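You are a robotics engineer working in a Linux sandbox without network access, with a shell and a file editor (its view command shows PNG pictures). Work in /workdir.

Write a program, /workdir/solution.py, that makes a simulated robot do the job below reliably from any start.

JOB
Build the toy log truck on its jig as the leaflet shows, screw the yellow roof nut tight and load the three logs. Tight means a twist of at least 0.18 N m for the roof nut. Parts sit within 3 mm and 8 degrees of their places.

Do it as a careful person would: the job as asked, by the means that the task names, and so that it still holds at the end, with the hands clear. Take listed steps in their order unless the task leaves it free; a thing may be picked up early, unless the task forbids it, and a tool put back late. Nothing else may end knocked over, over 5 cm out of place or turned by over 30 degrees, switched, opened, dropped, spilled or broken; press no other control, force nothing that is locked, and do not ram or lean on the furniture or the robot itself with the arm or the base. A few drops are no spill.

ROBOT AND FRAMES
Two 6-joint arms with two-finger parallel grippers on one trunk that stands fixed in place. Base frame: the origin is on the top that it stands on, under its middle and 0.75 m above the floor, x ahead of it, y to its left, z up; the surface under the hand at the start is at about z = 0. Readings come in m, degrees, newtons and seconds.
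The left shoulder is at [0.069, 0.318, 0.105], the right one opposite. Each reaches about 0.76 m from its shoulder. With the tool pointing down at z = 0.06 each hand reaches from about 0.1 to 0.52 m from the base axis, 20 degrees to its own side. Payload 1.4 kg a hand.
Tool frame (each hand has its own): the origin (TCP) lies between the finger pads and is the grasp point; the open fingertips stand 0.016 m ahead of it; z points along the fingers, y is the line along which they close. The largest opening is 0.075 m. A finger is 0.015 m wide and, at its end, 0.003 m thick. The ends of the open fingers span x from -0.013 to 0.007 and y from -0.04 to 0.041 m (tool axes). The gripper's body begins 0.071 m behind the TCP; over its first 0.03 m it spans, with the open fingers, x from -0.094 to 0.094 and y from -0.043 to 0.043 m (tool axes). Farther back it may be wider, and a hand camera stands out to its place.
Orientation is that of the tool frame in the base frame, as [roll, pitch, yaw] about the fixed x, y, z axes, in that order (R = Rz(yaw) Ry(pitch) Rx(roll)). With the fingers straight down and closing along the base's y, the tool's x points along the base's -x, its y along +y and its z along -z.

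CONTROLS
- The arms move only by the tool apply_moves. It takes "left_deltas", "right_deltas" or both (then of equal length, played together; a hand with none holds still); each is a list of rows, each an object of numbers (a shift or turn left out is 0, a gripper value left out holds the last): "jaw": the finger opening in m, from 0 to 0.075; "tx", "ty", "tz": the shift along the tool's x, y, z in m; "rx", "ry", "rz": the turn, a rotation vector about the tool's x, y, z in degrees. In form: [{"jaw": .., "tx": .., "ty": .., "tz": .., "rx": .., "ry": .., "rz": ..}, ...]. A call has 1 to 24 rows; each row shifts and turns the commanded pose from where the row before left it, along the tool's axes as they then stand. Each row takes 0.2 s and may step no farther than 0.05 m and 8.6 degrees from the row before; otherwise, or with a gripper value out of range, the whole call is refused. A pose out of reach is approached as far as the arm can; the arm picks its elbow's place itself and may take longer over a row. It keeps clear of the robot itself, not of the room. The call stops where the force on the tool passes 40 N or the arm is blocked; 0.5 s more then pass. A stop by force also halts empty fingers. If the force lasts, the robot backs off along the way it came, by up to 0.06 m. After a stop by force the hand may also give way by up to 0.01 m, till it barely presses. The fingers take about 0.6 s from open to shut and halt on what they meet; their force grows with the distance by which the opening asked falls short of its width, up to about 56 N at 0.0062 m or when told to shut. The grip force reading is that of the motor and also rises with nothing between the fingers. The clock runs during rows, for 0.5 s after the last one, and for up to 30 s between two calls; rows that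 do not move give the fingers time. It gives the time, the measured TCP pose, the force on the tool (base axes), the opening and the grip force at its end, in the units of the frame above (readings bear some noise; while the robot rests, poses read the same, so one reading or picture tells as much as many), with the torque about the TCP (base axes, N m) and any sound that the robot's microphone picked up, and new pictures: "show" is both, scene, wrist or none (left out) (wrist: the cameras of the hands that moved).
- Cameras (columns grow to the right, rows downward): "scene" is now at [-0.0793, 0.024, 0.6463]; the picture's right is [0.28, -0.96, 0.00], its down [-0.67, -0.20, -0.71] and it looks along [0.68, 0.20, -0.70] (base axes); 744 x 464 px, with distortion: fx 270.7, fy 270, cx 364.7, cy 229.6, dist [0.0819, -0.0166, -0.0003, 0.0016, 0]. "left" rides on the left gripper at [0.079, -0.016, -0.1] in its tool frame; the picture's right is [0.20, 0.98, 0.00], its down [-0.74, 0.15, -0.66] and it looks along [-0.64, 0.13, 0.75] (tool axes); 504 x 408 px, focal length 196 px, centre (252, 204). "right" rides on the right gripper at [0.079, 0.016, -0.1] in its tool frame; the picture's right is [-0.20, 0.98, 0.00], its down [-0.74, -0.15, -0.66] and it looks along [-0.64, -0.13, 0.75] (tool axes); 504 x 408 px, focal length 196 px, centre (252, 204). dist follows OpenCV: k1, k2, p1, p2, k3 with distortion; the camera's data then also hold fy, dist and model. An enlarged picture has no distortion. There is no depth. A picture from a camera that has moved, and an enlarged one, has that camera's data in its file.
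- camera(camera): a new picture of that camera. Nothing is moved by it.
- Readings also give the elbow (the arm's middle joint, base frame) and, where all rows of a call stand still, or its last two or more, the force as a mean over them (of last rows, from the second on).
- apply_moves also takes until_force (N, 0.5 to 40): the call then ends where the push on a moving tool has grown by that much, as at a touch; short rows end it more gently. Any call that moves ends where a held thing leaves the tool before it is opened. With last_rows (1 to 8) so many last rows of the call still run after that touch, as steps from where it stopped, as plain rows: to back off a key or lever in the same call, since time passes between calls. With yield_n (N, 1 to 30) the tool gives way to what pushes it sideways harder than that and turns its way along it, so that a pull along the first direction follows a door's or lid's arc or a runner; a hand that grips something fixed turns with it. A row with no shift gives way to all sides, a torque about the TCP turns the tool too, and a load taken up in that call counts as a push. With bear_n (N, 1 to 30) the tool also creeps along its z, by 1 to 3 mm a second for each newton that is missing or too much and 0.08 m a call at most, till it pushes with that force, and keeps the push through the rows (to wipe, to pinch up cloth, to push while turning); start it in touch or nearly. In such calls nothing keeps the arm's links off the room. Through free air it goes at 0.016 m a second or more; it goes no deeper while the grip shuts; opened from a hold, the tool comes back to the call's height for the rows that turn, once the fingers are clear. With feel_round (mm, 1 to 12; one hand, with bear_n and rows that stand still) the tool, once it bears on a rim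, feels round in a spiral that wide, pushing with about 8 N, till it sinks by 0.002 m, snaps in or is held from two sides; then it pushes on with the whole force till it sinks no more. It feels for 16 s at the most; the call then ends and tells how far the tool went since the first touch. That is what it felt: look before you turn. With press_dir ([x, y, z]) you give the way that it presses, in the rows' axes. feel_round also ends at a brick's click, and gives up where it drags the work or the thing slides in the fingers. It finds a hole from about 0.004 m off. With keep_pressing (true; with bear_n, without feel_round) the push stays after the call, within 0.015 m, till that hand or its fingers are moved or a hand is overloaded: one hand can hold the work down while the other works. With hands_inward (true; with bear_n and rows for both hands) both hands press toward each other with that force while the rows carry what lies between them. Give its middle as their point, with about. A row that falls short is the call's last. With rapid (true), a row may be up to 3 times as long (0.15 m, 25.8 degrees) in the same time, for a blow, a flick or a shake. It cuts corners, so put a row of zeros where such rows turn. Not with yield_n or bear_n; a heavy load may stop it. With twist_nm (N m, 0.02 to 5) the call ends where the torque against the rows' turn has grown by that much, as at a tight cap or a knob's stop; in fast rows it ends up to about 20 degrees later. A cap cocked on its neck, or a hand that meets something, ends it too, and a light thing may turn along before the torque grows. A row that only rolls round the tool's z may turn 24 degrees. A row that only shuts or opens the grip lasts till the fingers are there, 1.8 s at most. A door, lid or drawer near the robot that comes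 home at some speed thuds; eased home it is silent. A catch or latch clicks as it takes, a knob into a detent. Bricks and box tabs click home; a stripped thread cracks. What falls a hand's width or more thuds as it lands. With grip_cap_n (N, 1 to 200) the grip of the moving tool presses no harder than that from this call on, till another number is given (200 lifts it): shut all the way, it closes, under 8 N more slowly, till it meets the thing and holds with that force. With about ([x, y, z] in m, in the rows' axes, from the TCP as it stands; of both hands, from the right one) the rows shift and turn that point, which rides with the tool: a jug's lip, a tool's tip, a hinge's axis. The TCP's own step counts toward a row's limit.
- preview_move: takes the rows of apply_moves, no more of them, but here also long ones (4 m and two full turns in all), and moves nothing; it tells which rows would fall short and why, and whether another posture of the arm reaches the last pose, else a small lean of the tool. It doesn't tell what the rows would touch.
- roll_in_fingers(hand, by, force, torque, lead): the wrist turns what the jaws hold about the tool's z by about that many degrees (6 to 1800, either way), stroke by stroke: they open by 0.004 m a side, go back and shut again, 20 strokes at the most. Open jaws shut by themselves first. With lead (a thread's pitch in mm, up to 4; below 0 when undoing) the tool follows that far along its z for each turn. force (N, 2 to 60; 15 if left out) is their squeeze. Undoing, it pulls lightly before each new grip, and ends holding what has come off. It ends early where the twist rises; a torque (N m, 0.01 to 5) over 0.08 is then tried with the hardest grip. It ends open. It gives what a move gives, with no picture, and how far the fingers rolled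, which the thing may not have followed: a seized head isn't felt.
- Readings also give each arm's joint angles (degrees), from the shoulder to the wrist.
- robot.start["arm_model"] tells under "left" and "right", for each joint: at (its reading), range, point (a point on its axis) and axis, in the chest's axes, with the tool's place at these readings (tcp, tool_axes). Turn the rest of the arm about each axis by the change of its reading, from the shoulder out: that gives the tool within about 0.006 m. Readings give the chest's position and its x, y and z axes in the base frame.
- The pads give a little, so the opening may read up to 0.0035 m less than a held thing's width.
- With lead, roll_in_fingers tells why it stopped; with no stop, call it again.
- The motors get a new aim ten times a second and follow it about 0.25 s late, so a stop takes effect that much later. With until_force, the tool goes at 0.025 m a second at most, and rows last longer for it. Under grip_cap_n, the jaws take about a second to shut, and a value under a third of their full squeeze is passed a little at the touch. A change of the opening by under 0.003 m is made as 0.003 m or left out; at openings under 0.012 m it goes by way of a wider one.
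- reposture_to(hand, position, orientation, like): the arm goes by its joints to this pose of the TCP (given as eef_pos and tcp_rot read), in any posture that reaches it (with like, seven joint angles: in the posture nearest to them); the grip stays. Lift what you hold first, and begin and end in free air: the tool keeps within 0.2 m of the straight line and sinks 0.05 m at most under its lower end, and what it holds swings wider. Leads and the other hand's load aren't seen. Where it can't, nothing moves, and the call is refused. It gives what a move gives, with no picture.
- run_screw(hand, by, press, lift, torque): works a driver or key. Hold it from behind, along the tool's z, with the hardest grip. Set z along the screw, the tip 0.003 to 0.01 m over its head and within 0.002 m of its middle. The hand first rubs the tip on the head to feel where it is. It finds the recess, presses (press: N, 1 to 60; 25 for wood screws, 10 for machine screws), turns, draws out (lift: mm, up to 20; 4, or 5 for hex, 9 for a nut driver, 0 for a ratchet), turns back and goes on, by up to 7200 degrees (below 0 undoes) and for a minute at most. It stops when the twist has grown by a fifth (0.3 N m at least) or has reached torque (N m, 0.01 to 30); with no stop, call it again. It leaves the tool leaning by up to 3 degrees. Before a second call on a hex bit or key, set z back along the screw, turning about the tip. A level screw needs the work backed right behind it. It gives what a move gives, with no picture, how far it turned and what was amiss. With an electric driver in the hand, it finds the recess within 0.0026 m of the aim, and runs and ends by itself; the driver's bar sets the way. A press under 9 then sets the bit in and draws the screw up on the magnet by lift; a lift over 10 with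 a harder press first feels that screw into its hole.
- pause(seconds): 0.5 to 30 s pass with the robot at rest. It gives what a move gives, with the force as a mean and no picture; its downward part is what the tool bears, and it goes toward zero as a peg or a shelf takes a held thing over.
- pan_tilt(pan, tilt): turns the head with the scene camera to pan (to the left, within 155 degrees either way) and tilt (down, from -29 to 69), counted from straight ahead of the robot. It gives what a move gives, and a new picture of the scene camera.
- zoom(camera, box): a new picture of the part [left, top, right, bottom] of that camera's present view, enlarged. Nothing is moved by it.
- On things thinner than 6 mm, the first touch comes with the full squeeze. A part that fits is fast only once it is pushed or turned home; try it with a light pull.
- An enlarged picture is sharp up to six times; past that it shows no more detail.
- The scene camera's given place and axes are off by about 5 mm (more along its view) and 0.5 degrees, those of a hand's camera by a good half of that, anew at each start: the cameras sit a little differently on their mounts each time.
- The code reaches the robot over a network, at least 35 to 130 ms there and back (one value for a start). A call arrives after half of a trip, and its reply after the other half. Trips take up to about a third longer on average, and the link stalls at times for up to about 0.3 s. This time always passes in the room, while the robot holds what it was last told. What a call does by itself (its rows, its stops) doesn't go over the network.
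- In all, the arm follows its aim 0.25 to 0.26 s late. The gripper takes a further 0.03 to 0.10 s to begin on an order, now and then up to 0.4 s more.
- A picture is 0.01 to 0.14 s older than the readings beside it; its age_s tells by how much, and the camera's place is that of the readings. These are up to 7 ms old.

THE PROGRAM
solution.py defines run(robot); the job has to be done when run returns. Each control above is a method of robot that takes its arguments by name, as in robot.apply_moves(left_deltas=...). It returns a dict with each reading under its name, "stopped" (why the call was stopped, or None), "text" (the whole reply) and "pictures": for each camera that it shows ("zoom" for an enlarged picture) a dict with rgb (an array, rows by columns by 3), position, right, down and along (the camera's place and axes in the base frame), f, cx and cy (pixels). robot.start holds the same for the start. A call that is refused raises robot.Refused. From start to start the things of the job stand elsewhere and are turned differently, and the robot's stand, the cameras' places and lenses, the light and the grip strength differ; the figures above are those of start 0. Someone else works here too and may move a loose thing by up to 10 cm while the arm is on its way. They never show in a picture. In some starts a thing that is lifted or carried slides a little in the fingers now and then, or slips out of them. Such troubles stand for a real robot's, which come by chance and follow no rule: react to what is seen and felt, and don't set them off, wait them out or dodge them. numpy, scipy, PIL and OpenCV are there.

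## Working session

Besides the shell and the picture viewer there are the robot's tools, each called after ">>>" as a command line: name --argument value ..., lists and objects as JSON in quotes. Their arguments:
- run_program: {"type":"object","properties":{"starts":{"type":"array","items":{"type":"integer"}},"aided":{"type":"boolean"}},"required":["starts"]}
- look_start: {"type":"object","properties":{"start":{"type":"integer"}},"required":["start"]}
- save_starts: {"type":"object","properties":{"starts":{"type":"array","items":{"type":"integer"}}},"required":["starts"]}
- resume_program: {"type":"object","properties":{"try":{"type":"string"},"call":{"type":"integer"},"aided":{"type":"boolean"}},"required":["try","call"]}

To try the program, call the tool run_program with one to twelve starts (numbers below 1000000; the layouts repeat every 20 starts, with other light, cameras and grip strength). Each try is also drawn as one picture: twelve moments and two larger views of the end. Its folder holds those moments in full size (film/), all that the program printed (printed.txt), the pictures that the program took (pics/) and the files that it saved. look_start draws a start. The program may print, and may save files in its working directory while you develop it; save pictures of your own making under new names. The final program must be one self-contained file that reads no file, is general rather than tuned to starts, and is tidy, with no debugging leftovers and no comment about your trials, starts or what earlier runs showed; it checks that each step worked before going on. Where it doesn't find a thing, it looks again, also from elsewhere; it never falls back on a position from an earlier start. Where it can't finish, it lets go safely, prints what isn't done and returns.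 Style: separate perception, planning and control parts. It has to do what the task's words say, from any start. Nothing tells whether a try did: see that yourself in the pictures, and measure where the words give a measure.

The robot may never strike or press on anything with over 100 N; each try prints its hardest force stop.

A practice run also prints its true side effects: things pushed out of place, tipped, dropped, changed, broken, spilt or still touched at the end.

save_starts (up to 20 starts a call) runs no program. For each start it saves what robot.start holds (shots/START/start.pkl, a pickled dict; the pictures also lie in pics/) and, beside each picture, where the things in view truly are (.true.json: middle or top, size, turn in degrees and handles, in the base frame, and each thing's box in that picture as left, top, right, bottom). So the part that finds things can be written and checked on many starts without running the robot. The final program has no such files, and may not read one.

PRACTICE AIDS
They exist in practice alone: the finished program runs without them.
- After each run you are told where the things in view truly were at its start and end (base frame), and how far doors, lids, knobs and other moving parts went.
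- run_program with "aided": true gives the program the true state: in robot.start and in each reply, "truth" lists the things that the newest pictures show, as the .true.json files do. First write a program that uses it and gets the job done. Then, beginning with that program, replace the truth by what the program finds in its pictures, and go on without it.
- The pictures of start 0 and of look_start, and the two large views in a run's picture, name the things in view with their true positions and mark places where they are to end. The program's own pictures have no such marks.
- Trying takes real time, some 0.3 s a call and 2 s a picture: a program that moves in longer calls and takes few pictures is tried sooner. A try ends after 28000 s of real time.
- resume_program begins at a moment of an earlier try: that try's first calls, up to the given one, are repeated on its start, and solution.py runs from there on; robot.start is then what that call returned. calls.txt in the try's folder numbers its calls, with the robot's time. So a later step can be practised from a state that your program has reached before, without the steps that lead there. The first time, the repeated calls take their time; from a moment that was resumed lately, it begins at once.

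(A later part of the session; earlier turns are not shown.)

View /workdir/tmp/m.png

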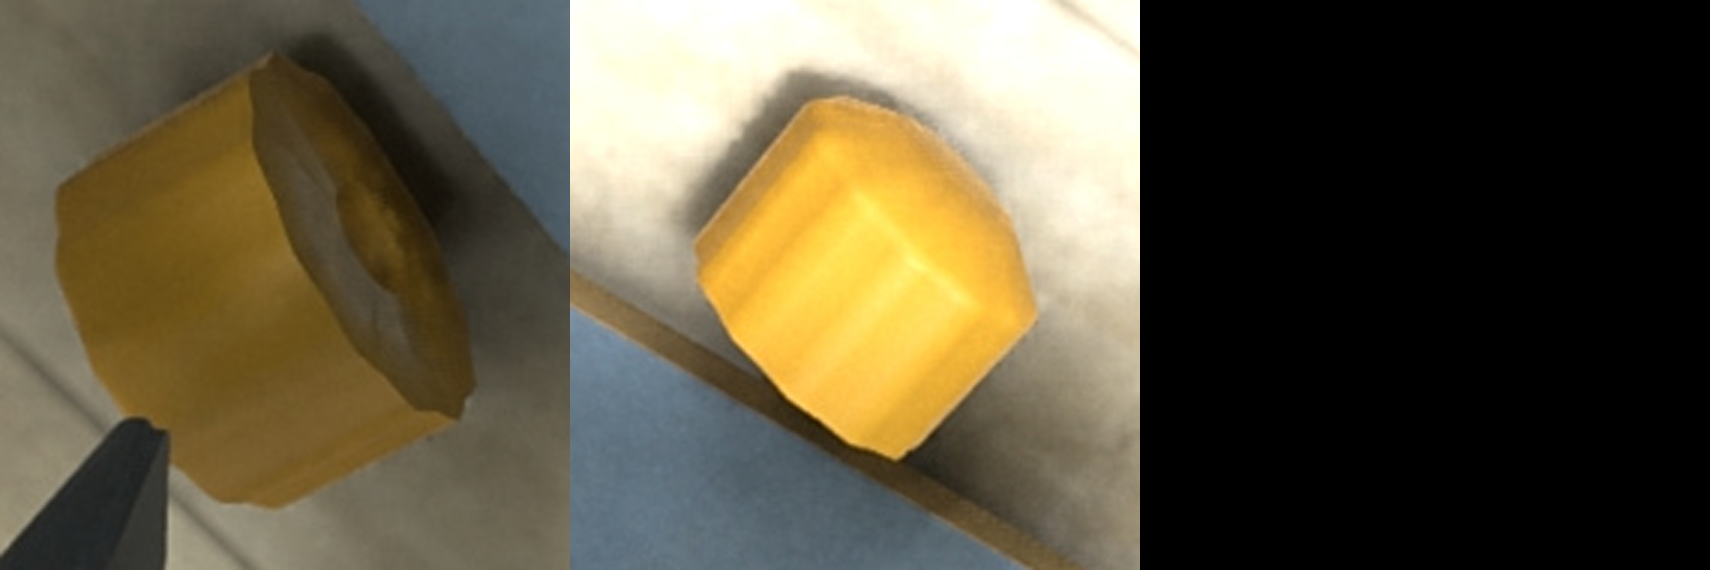

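```bash
cd /workdir && ls && wc -l src/* && cat build.sh
```

```text
build.sh
pics
runs
shots
solution.py
src
start0
tmp
  107 src/a_geometry.py
  165 src/b_shapes.py
  282 src/c_edges.py
  212 src/d_parts.py
   84 src/e_detect.py
   86 src/f_kinematics.py
  171 src/g_belief.py
  180 src/h_eyes.py
   55 src/j_arm.py
 1342 total
#!/bin/sh
# ./build.sh            -> final solution.py ;  ./build.sh tmp/x.py ... -> with dev hooks appended
cd /workdir && cat src/*.py "$@" > solution.py && python -m py_compile solution.py && rm -rf __pycache__ && wc -l solution.py
```

```bash
cd /workdir && cat src/a_geometry.py src/b_shapes.py
```

```text
"""Builds the toy log truck on its jig.

Perception fits measured models of the parts to the edges in the pictures, planning picks grasps and
paths with the arm's own model, and control closes the loop with the hand camera and the sense of touch.
"""
import itertools
from dataclasses import dataclass, field
from functools import cached_property, lru_cache

import cv2
import numpy as np
from numpy.lib.stride_tricks import sliding_window_view
from scipy.linalg import block_diag
from scipy.spatial import ConvexHull
from scipy.spatial.transform import Rotation

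MM = 0.001
DEG = np.pi / 180
X, Y, Z = np.eye(3)


# ======================================================================================================
# Geometry: poses are 4 x 4 matrices, in metres and radians
# ======================================================================================================

def unit(vector):
    return vector / np.maximum(np.linalg.norm(vector, axis=-1, keepdims=True), 1e-12)


def cross(a, b):
    return np.array([a[1] * b[2] - a[2] * b[1], a[2] * b[0] - a[0] * b[2], a[0] * b[1] - a[1] * b[0]])


def skew(v):
    return np.array([[0, -v[2], v[1]], [v[2], 0, -v[0]], [-v[1], v[0], 0]])


def rotation(vector):
    return cv2.Rodrigues(np.asarray(vector, float))[0]


def rotation_vector(matrix):
    return Rotation.from_matrix(matrix[:3, :3]).as_rotvec()


def rotation_between(a, b):
    """The shortest turn that takes direction a to direction b."""
    axis = np.cross(a, b)
    return rotation(unit(axis) * np.arctan2(np.linalg.norm(axis), a @ b))


def angle_between(a, b):
    return np.arctan2(np.linalg.norm(np.cross(a, b)), a @ b)


def frame(position=(0, 0, 0), axes=np.eye(3)):
    pose = np.eye(4)
    pose[:3, :3], pose[:3, 3] = axes, position
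    return pose


def turn(axis, angle):
    return frame(axes=rotation(np.asarray(axis) * angle))


def inverse(pose):
    return frame(-pose[:3, :3].T @ pose[:3, 3], pose[:3, :3].T)


def transform(pose, points):
    return np.asarray(points) @ pose[:3, :3].T + pose[:3, 3]


def shifted(pose, shift):
    return frame(pose[:3, 3] + shift, pose[:3, :3])


def nudged(pose, step):
    """The pose shifted by step[:3] and turned about its own origin by step[3:], both in the outer axes."""
    return frame(pose[:3, 3] + step[:3], rotation(step[3:]) @ pose[:3, :3])


def difference(goal, pose):
    """The step for which nudged(pose, step) is the goal."""
    return np.r_[goal[:3, 3] - pose[:3, 3], rotation_vector(goal[:3, :3] @ pose[:3, :3].T)]


def distance(goal, pose):
    """How far apart two poses are: (metres, radians)."""
    step = difference(goal, pose)
    return np.linalg.norm(step[:3]), np.linalg.norm(step[3:])


def carry(lever):
    """Turns a step about one point into the same step about the point that lies `lever` farther."""
    matrix = np.eye(6)
    matrix[:3, 3:] = -skew(lever)
    return matrix


def spread(millimetres, degrees):
    """The covariance of a step with these standard deviations, each one number or three."""
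    return np.diag(np.r_[np.broadcast_to(millimetres, 3) * MM, np.broadcast_to(degrees, 3) * DEG] ** 2)


def heading(pose):
    return np.arctan2(pose[1, 0], pose[0, 0])


# ======================================================================================================
# Shapes: convex solids and flat markings, given in millimetres
# ======================================================================================================

# Each paint's range in log brightness, log red over green and log green over blue, with the mat at MAT_COLOUR.
MAT_COLOUR = np.array([100.0, 118.0, 130.0])
PAINTS = {
    "mat": ((4.5, 5.0), (-0.17, -0.13), (-0.11, -0.07)),
    "wood": ((4.2, 6.0), (-0.04, 0.08), (0.01, 0.17)),
    "pine": ((4.2, 5.7), (0.03, 0.13), (0.12, 0.26)),
    "log": ((4.1, 5.4), (0.09, 0.21), (0.19, 0.37)),
    "brown": ((3.4, 4.7), (0.08, 0.24), (0.04, 0.22)),
    "orange": ((3.6, 5.2), (0.22, 0.45), (0.09, 0.34)),
    "red": ((3.5, 5.0), (0.45, 0.95), (0.10, 0.45)),
    "yellow": ((3.8, 5.5), (0.13, 0.36), (0.50, 1.40)),
    "green": ((3.2, 5.2), (-0.80, -0.25), (0.04, 0.34)),
    "black": ((2.0, 4.3), (-0.07, 0.04), (-0.07, 0.05)),
    "steel": ((3.6, 6.0), (-0.07, 0.08), (-0.07, 0.08)),
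    "white": ((4.9, 6.0), (-0.06, 0.04), (-0.05, 0.08)),
}


@dataclass
class Solid:
    points: np.ndarray
    planes: np.ndarray
    paint: str

    def __post_init__(self):
        self.middle = (self.points.min(0) + self.points.max(0)) / 2
        self.radius = np.linalg.norm(self.points - self.middle, axis=1).max()


class Shape:
    """A rigid model: its solids hide and collide, its edges are what a camera can measure."""

    def __init__(self):
        self.solids = []
        self.points = np.zeros((0, 3))
        self.pairs = np.zeros((0, 2), int)
        self.normals = np.zeros((0, 2, 3))
        self.rounded = np.zeros(0, bool)
        self.paints = np.zeros(0, int)

    def _add_edges(self, points, pairs, normals, rounded, paint):
        self.pairs = np.vstack([self.pairs, np.asarray(pairs, int).reshape(-1, 2) + len(self.points)])
        self.points = np.vstack([self.points, points])
        self.normals = np.vstack([self.normals, np.reshape(normals, (-1, 2, 3))])
        self.rounded = np.r_[self.rounded, rounded].astype(bool)
        self.paints = np.r_[self.paints, np.full(len(pairs), list(PAINTS).index(paint))]

    def solid(self, points, paint, crease=25, edges=True):
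        """Adds a convex solid. Edges flatter than `crease` degrees show only as outlines."""
        points = np.asarray(points, float) * MM
        hull = ConvexHull(points)
        normals = hull.equations[:, :3]
        face = np.repeat(np.arange(len(normals)), 3)
        other = hull.neighbors.ravel()
        pairs = hull.simplices[:, [[1, 2], [0, 2], [0, 1]]].reshape(-1, 2)
        cosine = np.sum(normals[face] * normals[other], 1)
        keep = (other > face) & (cosine < np.cos(DEG)) & edges
        self._add_edges(points, pairs[keep], np.stack([normals[face], normals[other]], 1)[keep],
                        cosine[keep] > np.cos(crease * DEG), paint)
        planes = hull.equations[np.unique(hull.equations.round(5) + 0.0, axis=0, return_index=True)[1]]
        self.solids.append(Solid(points, planes, paint))
        return self

    def marking(self, points, normal, paint):
        """Adds the closed rim of a hole or of a painted patch; `paint` is what surrounds it."""
        index = np.arange(len(points))
        self._add_edges(np.asarray(points, float) * MM, np.c_[index, np.roll(index, 1)],
                        np.tile(normal, (len(points), 2, 1)), np.zeros(len(points)), paint)
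        return self

    def keep_edges(self, keep):
        self.pairs, self.normals = self.pairs[keep], self.normals[keep]
        self.rounded, self.paints = self.rounded[keep], self.paints[keep]

    def include(self, other, pose):
        """Adds all of another shape at a pose."""
        self.pairs = np.vstack([self.pairs, other.pairs + len(self.points)])
        self.points = np.vstack([self.points, transform(pose, other.points)])
        self.normals = np.vstack([self.normals, other.normals @ pose[:3, :3].T])
        self.rounded = np.r_[self.rounded, other.rounded]
        self.paints = np.r_[self.paints, other.paints]
        for solid in other.solids:
            self.solids.append(Solid(transform(pose, solid.points), solid.planes @ inverse(pose), solid.paint))
        return self

    @cached_property
    def middle(self):
        return (self.points.min(0) + self.points.max(0)) / 2

    @cached_property
    def radius(self):
        return np.linalg.norm(self.points - self.middle, axis=1).max()

    @cached_property
    def probes(self):
        """Points some 3 mm apart on all edges and one inside each solid, for testing contact with other shapes."""
        start, end = self.points[self.pairs[:, 0]], self.points[self.pairs[:, 1]]
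        counts = np.ceil(np.linalg.norm(end - start, axis=1) / (3 * MM)).astype(int) + 1
        points = np.vstack([np.linspace(a, b, count) for a, b, count in zip(start, end, counts)])
        outermost = np.argsort(-np.linalg.norm(points - self.middle, axis=1))
        cells = np.round(points[outermost] / (2.5 * MM))
        kept = outermost[np.unique(cells, axis=0, return_index=True)[1]]
        return np.vstack([points[kept], *(solid.middle for solid in self.solids)])

    def hides(self, points, eye):
        """Which points this shape hides from the eye, all in the shape's frame."""
        hidden = np.zeros(len(points), bool)
        rays = eye - points
        lengths = np.sum(rays ** 2, 1)

        def pass_near(body):
            along = np.clip(np.sum((body.middle - points) * rays, 1) / lengths, 0, 1)
            return np.linalg.norm(points + along[:, None] * rays - body.middle, axis=1) < body.radius

        for solid in self.solids if pass_near(self).any() else ():
            near = np.flatnonzero(pass_near(solid) & ~hidden)
            if len(near):
                height = points[near] @ solid.planes[:, :3].T + solid.planes[:, 3] + 0.25 * MM
                rate = rays[near] @ solid.planes[:, :3].T
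                crossing = -height / np.where(np.abs(rate) < 1e-12, 1e-12, rate)
                enter = np.where(rate < -1e-12, crossing, 0).max(1).clip(0)
                leave = np.where(rate >= -1e-12, crossing, 1).min(1).clip(max=1)
                hidden[near] = enter < leave
        return hidden

    def clearance(self, points):
        """A lower bound of each point's distance from the shape; below zero inside it."""
        gaps = [(points @ solid.planes[:, :3].T + solid.planes[:, 3]).max(1) for solid in self.solids]
        return np.min(gaps, 0)


def rectangle(x, y, z):
    return [(x[0], y[0], z), (x[1], y[0], z), (x[1], y[1], z), (x[0], y[1], z)]


def square(half, z, x=0.0):
    return rectangle((x - half, x + half), (-half, half), z)


def circle(radius, z, x=0.0, y=0.0, corners=32):
    angles = np.arange(corners) * 2 * np.pi / corners
    return [(x + radius * np.cos(a), y + radius * np.sin(a), z) for a in angles]


def block(x, y, z, bevel=0.0):
    """A box whose top edges may be bevelled."""
    points = rectangle(x, y, z[0]) + rectangle(x, y, z[1] - bevel)
    if bevel:
        points += rectangle((x[0] + bevel, x[1] - bevel), (y[0] + bevel, y[1] - bevel), z[1])
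    return points


def turned(profile, x=0.0, y=0.0, corners=32):
    """A body of revolution about z, from its (radius, z) profile."""
    return [point for radius, z in profile for point in circle(radius, z, x, y, corners)]


def quarter_turn(points, quarters):
    return np.asarray(points) @ rotation(Z * quarters * np.pi / 2).T
```

```bash
cd /workdir && cat src/d_parts.py
```

```text
# ======================================================================================================
# The kit: each part's x points to the truck's front and its z up; round parts lie along their z
# ======================================================================================================

MAT_SIZE, MAT_TOP, JIG_HEIGHT, RACK_TOP = (350.0, 920.0), 11.0, 14.0, 12.0
GROOVES = (-93.0, -33.0, 92.0)
POST_X, POST_TOP, PEG_X, PEG_TOP = 42.0, 109.0, 112.0, 48.0
CHASSIS_TOP, AXLE_HEIGHT = 18.0, 11.0
DECK_X, DECK_TOP = 1.0, 16.0
STAKE_HOLES = [(x, y) for x in (-21.0, -105.0) for y in (22.8, -22.8)]
HOOD_SOCKET_X, HOOD_HOLE_X, HOOD_TOP = 12.0, -7.8, 28.4
CAB_SHOULDER, ROOF_TOP, STACK_PEG = 52.0, 15.0, 12.0
HOLE, UNDERCUT = 4.3, 1.7


def mat_shape():
    x, y = np.outer(MAT_SIZE, (-0.5, 0.5))
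    return Shape().solid(block(x, y, (0, MAT_TOP)), "mat", edges=False).marking(rectangle(x, y, MAT_TOP), Z, "mat")


def leaflet_shape():
    sheet = [(x, y, z) for x, z in ((0, 0), (151, 262), (190, 0)) for y in (-210, 210)]
    return Shape().solid(sheet, "white", edges=False).marking([sheet[i] for i in (0, 1, 3, 2)], (-0.87, 0, 0.5), "white")


def rack_shape():
    return Shape().solid(block((-125, 125), (-11, 11), (0, RACK_TOP)), "pine")


def jig_shape():
    """The blocks round the chassis, in the chassis's frame."""
    shape, heights = Shape(), (-JIG_HEIGHT, 11)
    for way in (-1, 1):
        shape.solid(block((7, 52), (30 * way, 38 * way), heights), "pine")
        shape.solid(block((126 * way, 134 * way), (-21, 21), heights), "pine")
    return shape


def chassis_shape():
    shape, sides = Shape(), (-28, 28)
    ends = [-124] + [x + side * 4.33 for x in GROOVES for side in (-1, 1)] + [124]
    for span in zip(ends[::2], ends[1::2]):
        shape.solid(block(span, sides, (0, CHASSIS_TOP), 2), "brown")
    shape.solid(block((-123, 123), sides, (0, 7)), "brown", edges=False)
    for x in GROOVES:
        shape.marking(rectangle((x - 4.33, x + 4.33), sides, 7), Z, "brown")
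    shape.solid(turned([(3.9, CHASSIS_TOP), (3.9, POST_TOP - 1.2), (2.7, POST_TOP)], POST_X), "steel")
    return shape.solid(block((PEG_X - 6, PEG_X + 6), (-6, 6), (CHASSIS_TOP, PEG_TOP), 1.6), "brown")


def deck_shape():
    shape = Shape().solid(block((-129, 129), (-30, 30), (UNDERCUT, DECK_TOP)), "wood")
    shape.marking(square(6.35, DECK_TOP, PEG_X - DECK_X), Z, "wood")
    for x, y in STAKE_HOLES + [(POST_X - DECK_X, 0)]:
        shape.marking(circle(HOLE, DECK_TOP, x, y), Z, "wood")
    return shape


def hood_shape():
    side = [(-29.1, 23, UNDERCUT), (29.1, 23, UNDERCUT), (29.1, 23, 20.2), (25.9, 23, 24.5), (-29.1, 23, 24.5),
            (-29.1, 19.6, HOOD_TOP), (22.9, 19.6, HOOD_TOP)]
    shape = Shape().solid([(x, way * y, z) for x, y, z in side for way in (-1, 1)], "green")
    shape.marking(circle(HOLE, HOOD_TOP, HOOD_HOLE_X), Z, "green")
    front = [circle(3.5, 0, y, 12.5, 16) for y in (-16.6, 16.6)] + [rectangle((-11.1, 11.1), (4.5, 19.2), 0)]
    for patch in front:
        shape.marking([(29.3, y, z) for y, z, _ in patch], X, "green")
    return shape


def cab_shape():
    shape = Shape().solid(block((-27, 27), (-27, 27), (2, CAB_SHOULDER)), "green")
    shape.solid(block((-8.9, 8.9), (-8.9, 8.9), (CAB_SHOULDER, 64.1), 1.7), "wood")
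    shape.marking(circle(HOLE, 64.1), Z, "wood")
    window = [(27.2, y, z) for y, z, _ in rectangle((-19.2, 19.2), (27.9, 46.4), 0)]
    for quarters in range(4):
        shape.marking(quarter_turn(window, quarters), quarter_turn(X, quarters), "green")
    return shape


def roof_shape():
    shape = Shape().solid(block((-28.8, 28.8), (-28.8, 28.8), (UNDERCUT, ROOF_TOP), 1.4), "orange")
    return shape.marking(square(9.35, ROOF_TOP), Z, "orange")


def nut_shape():
    return Shape().solid(turned([(14.5, 0), (14.5, 17.8)]), "yellow")


def stack_shape():
    shape = Shape().solid(turned([(2.3, 0), (3.9, 2), (3.9, STACK_PEG)]), "black")
    shape.solid(turned([(7, STACK_PEG), (7, 34)]), "black")
    return shape.solid(turned([(7, 34), (9.5, 40), (9.5, 44)]), "black")


def stake_shape():
    return Shape().solid(turned([(2.5, 0), (3.95, 2.3), (3.95, 53.7), (2.5, 56)]), "red")


def log_shape():
    return Shape().solid(turned([(8, -62), (9, -61), (9, 61), (8, 62)]), "log")


def wheels_shape():
    shape = Shape().solid(turned([(3.95, -31.1), (3.95, 31.1)]), "wood")
    for way in (-1, 1):
        tyre = [(20.6, 31.1 * way), (23.9, 34.1 * way), (23.9, 43.1 * way), (20.6, 46.1 * way)]
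        shape.solid(turned(tyre, corners=48), "black").marking(circle(13.1, 46.3 * way), way * Z, "black")
    return shape


@dataclass(eq=False)
class Rest:
    """A way to lie on a level surface; it looks the same again after a turn by `period` degrees."""
    axes: np.ndarray
    height: float
    period: float = 360
    rarity: float = 0.0

    def pose(self, x, y, level, yaw):
        return frame((x, y, level + self.height * MM), rotation(Z * yaw) @ self.axes)


@dataclass(eq=False)
class Grip:
    """Where the pads can close: a point in millimetres, the direction of closing, and the width there."""
    point: tuple
    closing: np.ndarray
    width: float
    cost: float = 0.0


@dataclass(eq=False)
class Kind:
    """A sort of thing. It is spotted by its main paint, which covers the solids `spotted`."""
    name: str
    shape: Shape
    paint: str
    rests: list
    count: int = 1
    symmetries: list = field(default_factory=lambda: [np.eye(4)])
    grips: list = field(default_factory=list)
    spotted: slice = field(default_factory=lambda: slice(None))

    def __post_init__(self):
        for rest in self.rests[1:]:
            rest.rarity = 0.08


def spins(count, flip_height=None):
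    """Turns about z, and if asked the same again end over end."""
    turns = [turn(Z, 2 * np.pi * step / count) for step in range(count)]
    if flip_height is not None:
        turns += [spin @ frame((0, 0, 2 * flip_height * MM), FLIPPED) for spin in turns]
    return turns


UPRIGHT, FLIPPED = np.eye(3), rotation(X * np.pi)
ON_SIDE = {way: rotation(axis * np.pi / 2) for way, axis in {"+y": -X, "-y": X, "+x": Y, "-x": -Y}.items()}

MAT = Kind("mat", mat_shape(), "mat", [Rest(UPRIGHT, 0, 180)])
LEAFLET = Kind("leaflet", leaflet_shape(), "white", [Rest(UPRIGHT, -MAT_TOP)])
RACK = Kind("stake rack", rack_shape(), "pine", [Rest(UPRIGHT, 0, 180)], symmetries=spins(2))
CHASSIS = Kind("chassis", chassis_shape(), "brown", [Rest(UPRIGHT, JIG_HEIGHT)], spotted=slice(4))
JIG = Kind("jig", jig_shape(), "pine", [])
WHEELS = Kind("wheel set", wheels_shape(), "black", [Rest(ON_SIDE["+x"], 24), Rest(UPRIGHT, 46, 0)], 3, spins(36, 0),
              spotted=slice(1, 2))
DECK = Kind("deck", deck_shape(), "wood", [Rest(UPRIGHT, 0)])
HOOD = Kind("hood", hood_shape(), "green", [Rest(UPRIGHT, 0), Rest(ON_SIDE["+y"], 23), Rest(ON_SIDE["-y"], 23),
                                            Rest(ON_SIDE["+x"], 29), Rest(ON_SIDE["-x"], 29)])
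CAB = Kind("cab", cab_shape(), "green", [Rest(UPRIGHT, 0, 90), Rest(ON_SIDE["+x"], 27)], 1, spins(4), spotted=slice(1))
ROOF = Kind("roof", roof_shape(), "orange", [Rest(UPRIGHT, 0, 90)], 1, spins(4))
NUT = Kind("roof nut", nut_shape(), "yellow", [Rest(UPRIGHT, 0, 0), Rest(ON_SIDE["+x"], 14.5)], 1, spins(36))
STACK = Kind("exhaust stack", stack_shape(), "black",
             [Rest(UPRIGHT, 0, 0), Rest(rotation(Y * 83 * DEG), 4), Rest(FLIPPED, 44, 0)], 1, spins(36))
STAKE = Kind("stake", stake_shape(), "red", [Rest(UPRIGHT, 0, 0), Rest(ON_SIDE["+x"], 4, 180)], 4, spins(36, 28))
LOG = Kind("log", log_shape(), "log", [Rest(ON_SIDE["+x"], 9, 180)], 3, spins(36, 0))


def finger_points(opening, way, rings):
    """Corners of a finger's cross-sections, each (z, least x, most x, inner y, outer y)."""
    return [(x, way * (y + opening / MM / 2), z) for z, x0, x1, y0, y1 in rings for x in (x0, x1) for y in (y0, y1)]


FINGER = ((13.5, -2.7, 7.8, -0.4, 3.0), (-4.0, -20.5, 7.8, 0.45, 4.6), (-40.0, -50.6, 7.8, 2.2, 18.9))
FINGER_ENVELOPE = ((16, -7, 8, 0, 3.2), (-6, -28, 8, 0.5, 5.6), (-30, -50, 8, 1.6, 16), (-50, -68, 8, 2.5, 25),
                   (-78, -94, 10, 2.5, 25))


def finger_shape(opening):
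    """The fingers' outline as the hand camera sees it, in the tool frame."""
    shape = Shape()
    for way, first in itertools.product((-1, 1), range(len(FINGER) - 1)):
        shape.solid(finger_points(opening, way, FINGER[first:first + 2]), "black", crease=180)
    heights = shape.points[shape.pairs, 2]
    shape.keep_edges((np.ptp(heights, axis=1) > 0) | (heights[:, 0] > 0))
    return shape


@lru_cache(maxsize=None)
def hand_shape(opening, with_camera=True):
    """The room that the whole hand takes, in the tool frame."""
    shape = Shape()
    for way, first in itertools.product((-1, 1), range(len(FINGER_ENVELOPE) - 1)):
        shape.solid(finger_points(opening, way, FINGER_ENVELOPE[first:first + 2]), "black")
    shape.solid(block((-94, 10), (-46, 46), (-92, -65)), "black")
    shape.solid(turned([(32, -92), (32, -200)], -44.5, corners=8), "black")
    if with_camera:
        shape.solid(block((-20, 70), (-21, 0), (-122, -96)), "black")
        shape.solid(block((64, 98), (-30, -2), (-120, -84)), "black")
    return shape
```

```bash
cd /workdir && cat src/c_edges.py src/e_detect.py
```

```text
# ======================================================================================================
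# Perception: pictures, and fitting shapes to their edges
# ======================================================================================================

def tones(colours):
    logs = np.log(colours + 10)
    return np.stack([logs.mean(-1), logs[..., 0] - logs[..., 1], logs[..., 1] - logs[..., 2]], -1)


def likeness(shades, ranges):
    """How well tones agree with the ranges of paints, from 0 to 1."""
    excess = np.maximum(np.maximum(ranges[..., 0] - shades, shades - ranges[..., 1]), 0)
    return np.exp(-0.5 * np.sum((excess / np.float32([0.15, 0.04, 0.05])) ** 2, -1))


PAINT_RANGES = np.float32(list(PAINTS.values()))
MAP_BORDER = 50


class View:
    """A picture without distortion, in balanced colours, with its camera's pose."""

    def __init__(self, rgb, focal, centre, pose):
        self.rgb, self.focal, self.centre, self.pose = rgb, focal, centre, pose
        self.size = np.array(rgb.shape[1::-1])
        self.smooth = cv2.GaussianBlur(rgb, (0, 0), 0.7)
        self._paint_maps = {}

    @classmethod
    def of(cls, picture, pose):
        return cls(np.float32(picture["rgb"]), picture["f"], np.array([picture["cx"], picture["cy"]]) - 0.5, pose)

    def balanced(self, mat_colour):
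        """The view with the mat at MAT_COLOUR; what is burnt out stays white."""
        gains = np.float32(MAT_COLOUR / mat_colour)
        burnt = np.clip((self.rgb.min(2, keepdims=True) - 200) / 45, 0, 1)
        return View(self.rgb * (gains + burnt * (gains.max() - gains)), self.focal, self.centre, self.pose)

    def reduced(self, factor):
        if factor < 1.2:
            return self
        rgb = cv2.resize(self.rgb, None, fx=1 / factor, fy=1 / factor, interpolation=cv2.INTER_AREA)
        return View(rgb, self.focal / factor, (self.centre + 0.5) / factor - 0.5, self.pose)

    @cached_property
    def tones(self):
        return tones(self.smooth)

    def paint_map(self, paint):
        if paint not in self._paint_maps:
            self._paint_maps[paint] = np.pad(likeness(self.tones, PAINT_RANGES[paint]), MAP_BORDER)
        return self._paint_maps[paint]

    @cached_property
    def edge_maps(self):
        """How much each pixel lies on an edge, for eight directions of the edge's normal."""
        dx, dy = (cv2.Sobel(self.smooth, cv2.CV_32F, *order) / 4 for order in ((1, 0), (0, 1)))
        level = (np.linalg.norm(self.smooth, axis=2) + 60) ** 2
        xx, yy, xy = (np.einsum("vuc,vuc->vu", a, b) / level for a, b in ((dx, dx), (dy, dy), (dx, dy)))
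        maps = []
        for angle in np.arange(8) * np.pi / 8:
            c, s = np.float32([np.cos(angle), np.sin(angle)])
            energy = np.maximum((c * c - 2 * s * s) * xx + (s * s - 2 * c * c) * yy + 6 * c * s * xy, 0)
            maps.append(np.pad(cv2.GaussianBlur(energy / (energy + np.float32(0.01)), (0, 0), 1.0), MAP_BORDER))
        return np.array(maps)

    def scale(self, point):
        """Pixels to a metre at a point."""
        return self.focal / max(self.project(point)[1], 0.03)

    def pixel_rates(self, points, directions, origin):
        """How the points' pixels move along the directions, for a step of the points about an origin."""
        local = transform(inverse(self.pose), points)
        depth = local[:, 2:]
        rates = np.c_[directions, -np.sum(directions * local[:, :2], 1) / depth[:, 0]] * self.focal / depth
        rates = rates @ self.pose[:3, :3].T
        return np.c_[rates, np.cross(points - origin, rates)]

    def project(self, points):
        """Pixels and depths of points."""
        local = transform(inverse(self.pose), points)
        depth = np.maximum(local[..., 2], 5 * MM)
        return self.centre + self.focal * local[..., :2] / depth[..., None], local[..., 2]

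    def ray(self, pixels):
        flat = (np.asarray(pixels) - self.centre) / self.focal
        return np.concatenate([flat, np.ones_like(flat[..., :1])], -1) @ self.pose[:3, :3].T

    def on_level(self, pixels, height):
        """Where the pixels' rays meet a level plane."""
        rays = self.ray(pixels)
        return self.pose[:3, 3] + rays * ((height - self.pose[2, 3]) / rays[..., 2:])

    def contains(self, pixels, margin=2):
        return np.all((pixels >= margin) & (pixels <= self.size - 1 - margin), -1)

    def silhouette(self, solids, pose):
        """The mask of the pixels that the solids cover."""
        mask = np.zeros(self.size[::-1], np.uint8)
        for solid in solids:
            cv2.fillConvexPoly(mask, cv2.convexHull(np.int32(self.project(transform(pose, solid.points))[0])), 1)
        return mask

    def read(self, pixels):
        flat = np.float32(pixels).reshape(len(pixels), -1, 2)
        values = cv2.remap(self.smooth, flat, None, cv2.INTER_LINEAR, borderMode=cv2.BORDER_REPLICATE)
        return values.reshape(pixels.shape[:-1] + (3,))


@dataclass
class Samples:
    """Points on the visible edges of a shape, in the shape's frame."""
    points: np.ndarray
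    tangents: np.ndarray
    inward: np.ndarray
    outline: np.ndarray
    paints: np.ndarray

    def __len__(self):
        return len(self.points)

    def select(self, keep):
        return Samples(*(value[keep] for value in vars(self).values()))

    def in_picture(self, view, pose):
        """Pixels, and the edges' normals in the picture, which point into the shape at its outline."""
        pixels = view.project(transform(pose, self.points))[0]
        along = unit(view.project(transform(pose, self.points + 0.2 * MM * self.tangents))[0] - pixels)
        inner = view.project(transform(pose, self.points + 0.2 * MM * self.inward))[0] - pixels
        normals = np.c_[-along[:, 1], along[:, 0]]
        return pixels, normals * np.where(np.sum(normals * inner, 1) < 0, -1, 1)[:, None]


def sample_edges(view, shape, pose, screens=(), spacing=4.0, most=200):
    """Evenly spread points on the edges that show; `screens` are other (shape, pose) that may hide them."""
    eye = transform(inverse(pose), view.pose[:3, 3])
    start, end = shape.points[shape.pairs[:, 0]], shape.points[shape.pairs[:, 1]]
    facing = np.einsum("eki,ei->ek", shape.normals, unit(eye - (start + end) / 2))
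    outline = (facing[:, 0] > 0) != (facing[:, 1] > 0)
    shown = outline | (~shape.rounded & (facing.min(1) > 0.1))
    first, first_depth = view.project(transform(pose, start))
    last, last_depth = view.project(transform(pose, end))
    shown &= (np.minimum(first_depth, last_depth) > 10 * MM)
    shown &= np.all(np.maximum(first, last) > 0, 1) & np.all(np.minimum(first, last) < view.size, 1)
    lengths = np.linalg.norm(last - first, axis=1) * shown
    ends = np.cumsum(lengths)
    spacing = max(spacing, ends[-1] / (4 * most))
    places = np.arange(spacing / 2, ends[-1], spacing)
    edge = np.searchsorted(ends, places)
    share = 1 - (ends[edge] - places) / lengths[edge]
    share = share * first_depth[edge] / (share * first_depth[edge] + (1 - share) * last_depth[edge])
    points = start[edge] + share[:, None] * (end - start)[edge]
    samples = Samples(points, unit(end - start)[edge], -shape.normals[edge].sum(1), outline[edge], shape.paints[edge])
    samples = samples.select(view.contains(view.project(transform(pose, points))[0]))
    if len(samples) > 2 * most:
        samples = samples.select(np.linspace(0, len(samples) - 1, 2 * most).astype(int))
    samples = samples.select(~shape.hides(samples.points, eye))
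    for screen, screen_pose in screens:
        change = inverse(screen_pose) @ pose
        samples = samples.select(~screen.hides(transform(change, samples.points), transform(change, eye)))
    return samples


def match_edges(view, samples, pixels, normals, slack):
    """For each sample, the offset along its normal to the likeliest edge, and that edge's quality from 0 to 1."""
    reach = int(np.ceil(2.5 * slack.max())) + 1
    line = pixels[:, None] + np.arange(-reach - 3, reach + 4)[:, None] * normals[:, None]
    along = np.c_[normals[:, 1], -normals[:, 0]][:, None]
    colours = sum(view.read(line + side * along) for side in (-1.5, 0, 1.5)) / 3
    slope = np.linalg.norm(colours[:, 3:-1] - colours[:, 1:-3], axis=2) * view.contains(line[:, 2:-2], 1)
    before, here, after = slope[:, :-2], slope[:, 1:-1], slope[:, 2:]
    peak = (here >= before) & (here > after)
    offsets = np.arange(-reach, reach + 1) + peak * (before - after) / 2 / np.minimum(before - 2 * here + after, -1e-6)
    energy = (here / (np.linalg.norm(colours[:, 3:-3], axis=2) + 60)) ** 2
    painted = likeness(tones(colours), PAINT_RANGES[samples.paints][:, None])
    inside, outside = np.maximum(painted[:, 5:-1], painted[:, 6:]), np.maximum(painted[:, 1:-5], painted[:, :-6])
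    painted = np.where(samples.outline[:, None], inside, np.maximum(inside, outside))
    quality = peak * energy / (energy + 0.002) * (0.1 + 0.9 * painted) * np.exp(-0.5 * (offsets / slack[:, None]) ** 2)
    best = np.arange(len(pixels)), quality.argmax(1)
    return offsets[best], quality[best]


@dataclass
class Fit:
    """A pose with its covariance; support is the share of the `count` edge samples that the picture confirms."""
    pose: np.ndarray
    spread: np.ndarray
    support: float = 0.0
    count: int = 0


def model_error(view, points, origin):
    """What no number of samples removes: the covariance of a pose due to small flaws of the model."""
    middle = points.mean(0)
    extent = max(np.sqrt(np.mean(np.sum((points - middle) ** 2, 1))), 3 * MM)
    flaw = np.hypot(0.12 * MM, 0.2 / view.scale(middle))
    sight = middle - view.pose[:3, 3]
    error = np.diag([flaw ** 2] * 3 + [(flaw / extent) ** 2] * 3)
    error[:3, :3] += np.outer(sight, sight) * (1.5 * flaw / extent) ** 2
    return carry(origin - middle) @ error @ carry(origin - middle).T


def refine(view, shape, prior, start, screens):
    """Draws a shape from `start` onto the picture's edges, weighing them against the prior fit."""
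    pose, known, covariance = start, np.linalg.inv(prior.spread), prior.spread
    for stage, most_slack in enumerate((3.5, 2.5, 1.6, 1.0, 0.5)):
        if stage in (0, 2):
            samples = sample_edges(view, shape, pose, screens)
        if len(samples) < 10:
            return Fit(prior.pose, prior.spread)
        points = transform(pose, samples.points)
        pixels, normals = samples.in_picture(view, pose)
        rates = view.pixel_rates(points, normals, pose[:3, 3])
        doubt = np.sqrt(np.einsum("ni,ij,nj->n", rates, prior.spread, rates))
        least = np.hypot(0.9, 0.2 * MM * view.scale(points.mean(0)))
        offsets, quality = match_edges(view, samples, pixels, normals, np.hypot(least, np.minimum(doubt, most_slack)))
        weighted = rates.T * quality ** 2 / least ** 2
        discount = np.linalg.inv(np.eye(6) + weighted @ rates @ model_error(view, points, pose[:3, 3]))
        covariance = np.linalg.inv(known + discount @ weighted @ rates)
        pose = nudged(pose, covariance @ (discount @ weighted @ offsets + known @ difference(prior.pose, pose)))
    return Fit(pose, (covariance + covariance.T) / 2, float(quality.mean()), len(samples))


def slide(view, shape, pose, covariance, reach, screens=()):
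    """Slides the shape's drawing over the picture by up to `reach` pixels: the best (score, pose)."""
    samples = sample_edges(view, shape, pose, screens, most=60)
    if len(samples) < 10:
        return 0.0, pose
    pixels, normals = samples.in_picture(view, pose)
    direction = np.round(np.arctan2(normals[:, 1], normals[:, 0]) * 8 / np.pi).astype(int) % 8
    reach = int(min(reach, MAP_BORDER - 4))
    window = (2 * reach + 1,) * 2
    spots, inner = (np.round(pixels + depth * normals).astype(int) + MAP_BORDER - reach for depth in (0, 2.5))
    votes = sliding_window_view(view.edge_maps, window, (1, 2))[direction, spots[:, 1], spots[:, 0]]
    for paint in np.unique(samples.paints):
        own = (samples.paints == paint) & samples.outline
        votes[own] *= 0.1 + 0.9 * sliding_window_view(view.paint_map(paint), window)[inner[own, 1], inner[own, 0]]
    scores = (votes * np.where(samples.outline, 1, 0.5)[:, None, None]).sum(0) / (len(samples) + 5)
    anchor = samples.points.mean(0)
    goal = view.project(transform(pose, anchor))[0] + np.unravel_index(scores.argmax(), scores.shape)[::-1] - reach
    for _ in range(3):
        point = transform(pose, anchor)
        rates = view.pixel_rates(np.array([point, point]), np.eye(2), pose[:3, 3])
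        miss = np.linalg.solve(rates @ covariance @ rates.T + 0.25 * np.eye(2), goal - view.project(point)[0])
        pose = nudged(pose, covariance @ rates.T @ miss)
    return float(scores.max()), pose


def best_fit(view, shape, prior, starts, screens):
    fits = [refine(view, shape, prior, start, screens) for start in starts]
    return max(fits, key=lambda fit: fit.support * fit.count / (fit.count + 10) - 0.004 * surprise(fit, prior))


def surprise(fit, prior):
    step = difference(fit.pose, prior.pose)
    return step @ np.linalg.solve(prior.spread, step)


def align(view, shape, prior, screens):
    """The shape's pose in a view, searched as widely as the prior's covariance asks."""
    samples = sample_edges(view, shape, prior.pose, screens, most=60)
    if len(samples) < 10:
        return Fit(prior.pose, prior.spread)
    points = transform(prior.pose, samples.points)
    rates = np.array([view.pixel_rates(points, np.tile(way, (len(points), 1)), prior.pose[:3, 3]) for way in np.eye(2)])
    common = rates.mean(1)
    shift, warp = (np.sqrt(np.mean(np.einsum("...i,ij,...j->...", part, prior.spread, part)))
                   for part in (common, rates - common[:, None]))
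    starts = [prior.pose]
    if max(shift, warp) > 2:
        factor = np.clip(max(warp / 3, shift / 12), 1, 4)
        coarse = view.reduced(factor)
        gain = prior.spread @ common.T @ np.linalg.inv(common @ prior.spread @ common.T)
        steps = np.random.default_rng(0).multivariate_normal(np.zeros(6), 1.5 * prior.spread, int(min(warp * 6, 40)))
        guesses = [prior.pose] + [nudged(prior.pose, step - gain @ common @ step) for step in steps]
        found = [slide(coarse, shape, guess, prior.spread, 3 * shift / factor + 2, screens) for guess in guesses]
        starts += [pose for _, pose in sorted(found, key=lambda item: -item[0])[:3]]
        if coarse is not view:
            starts = [refine(coarse, shape, prior, start, screens).pose for start in starts]
    return best_fit(view, shape, prior, starts, screens)


# ======================================================================================================
# Perception: finding things whose place is not known
# ======================================================================================================

RESTING = spread((15, 15, 0.3), (0.2, 0.2, 10))


def find_mat(view):
    """The mat's pose and colour: the rectangle of its size that is bluest against the table round it."""
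    cell, best = 4 * MM, (-np.inf,)
    grid = (np.mgrid[0:420, 0:420].transpose(1, 2, 0) - 210) * cell
    size = np.round(np.array(MAT_SIZE[::-1]) * MM / cell).astype(int)
    shades = tones(view.smooth)
    blueness = np.clip(np.median(shades[..., 1:].sum(2)) - shades[..., 1:].sum(2), -0.15, 0.45)
    for yaw in np.arange(-90, 90, 1.5) * DEG:
        plan = frame((0.35, 0.15, 0), rotation(Z * yaw))
        points = transform(plan, np.dstack([grid, np.full(grid.shape[:2], MAT_TOP * MM)]))
        pixels, depths = view.project(points)
        seen = np.float32(view.contains(pixels) & (depths > 0))
        blue = cv2.remap(blueness, np.float32(pixels), None, cv2.INTER_LINEAR) * seen
        (inner, inner_count), (whole, whole_count) = (
            [cv2.boxFilter(image, -1, size + extra, normalize=False) for image in (blue, seen)] for extra in (0, 10))
        score = inner / size.prod() - (whole - inner + 0.3 * 500) / (whole_count - inner_count + 500)
        if score.max() > best[0]:
            middle = points[np.unravel_index(score.argmax(), score.shape)]
            best = score.max(), frame(middle * (1, 1, 0), plan[:3, :3])
    return (best[1], mat_colour(view, best[1], ())) if best[0] > 0.08 else None


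def mat_colour(view, mat_pose, screens):
    """The bare mat's colour in a view, if enough of it shows."""
    points = view.on_level((np.mgrid[0:16, 0:12].reshape(2, -1).T + 0.5) / (16, 12) * view.size, MAT_TOP * MM)
    local = transform(inverse(mat_pose), points)
    points = points[np.all(np.abs(local[:, :2]) < np.array(MAT_SIZE) * MM / 2 - 0.015, 1) & (view.project(points)[1] > 0)]
    for shape, pose in screens:
        points = points[~shape.hides(transform(inverse(pose), points), transform(inverse(pose), view.pose[:3, 3]))]
    if len(points) < 12:
        return None
    colours = view.read(view.project(points)[0])
    return np.median(colours[colours[:, 2] / colours[:, 0] >= np.median(colours[:, 2] / colours[:, 0])], 0)


def paint_blobs(view, paint, zone):
    """(middle, half size, area) of each patch of a paint within a mask."""
    likely = view.paint_map(list(PAINTS).index(paint))[MAP_BORDER:-MAP_BORDER, MAP_BORDER:-MAP_BORDER]
    mask = cv2.morphologyEx(np.uint8(likely > 0.6) & zone, cv2.MORPH_OPEN, np.ones((3, 3), np.uint8))
    stats = cv2.connectedComponentsWithStats(mask)[2][1:]
    return [(row[:2] + row[2:4] / 2, row[2:4].max() / 2, row[4]) for row in stats]


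def paint_cover(view, kind, pose):
    """The share of a thing's silhouette that has its paint."""
    mask = view.silhouette(kind.shape.solids[kind.spotted], pose) > 0
    likely = view.paint_map(list(PAINTS).index(kind.paint))[MAP_BORDER:-MAP_BORDER, MAP_BORDER:-MAP_BORDER]
    return likely[mask].sum() / max(mask.sum(), 1)


def detect(view, kind, rest, level_at, zone, screens):
    """Fits of a kind, lying in one way on the mat or the table, to the patches of its paint."""
    painted = np.vstack([solid.points for solid in kind.shape.solids[kind.spotted]])
    anchor = (painted.min(0) + painted.max(0)) / 2
    fits = []
    for middle, half_size, area in paint_blobs(view, kind.paint, zone):
        height = transform(rest.pose(0, 0, 0, 0), anchor)[2]
        level = level_at(view.on_level(middle, height + MAT_TOP * MM / 2))
        place = view.on_level(middle, height + level)
        if not 0.05 < view.project(place)[1] < 1.3:
            continue
        poses = [rest.pose(0, 0, level, yaw * DEG) for yaw in np.arange(0, max(rest.period, 1), 6)]
        poses = [shifted(pose, place - transform(pose, anchor)) for pose in poses]
        areas = [cv2.contourArea(cv2.convexHull(np.float32(view.project(transform(pose, painted))[0]))) for pose in poses]
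        if not 0.3 * min(areas) < area < 4.5 * max(areas):
            continue
        factor = max(kind.shape.radius * view.scale(place) / 45, 1)
        coarse = view.reduced(factor)
        found = [slide(coarse, kind.shape, pose, RESTING, 0.7 * half_size / factor + 5) for pose in poses]
        found.sort(key=lambda item: -item[0])
        for score, pose in found[:5]:
            if score > max(0.15, 0.75 * found[0][0]):
                prior = Fit(pose, RESTING)
                fits.append(refine(view, kind.shape, prior, refine(coarse, kind.shape, prior, pose, screens).pose, screens))
    return fits
```

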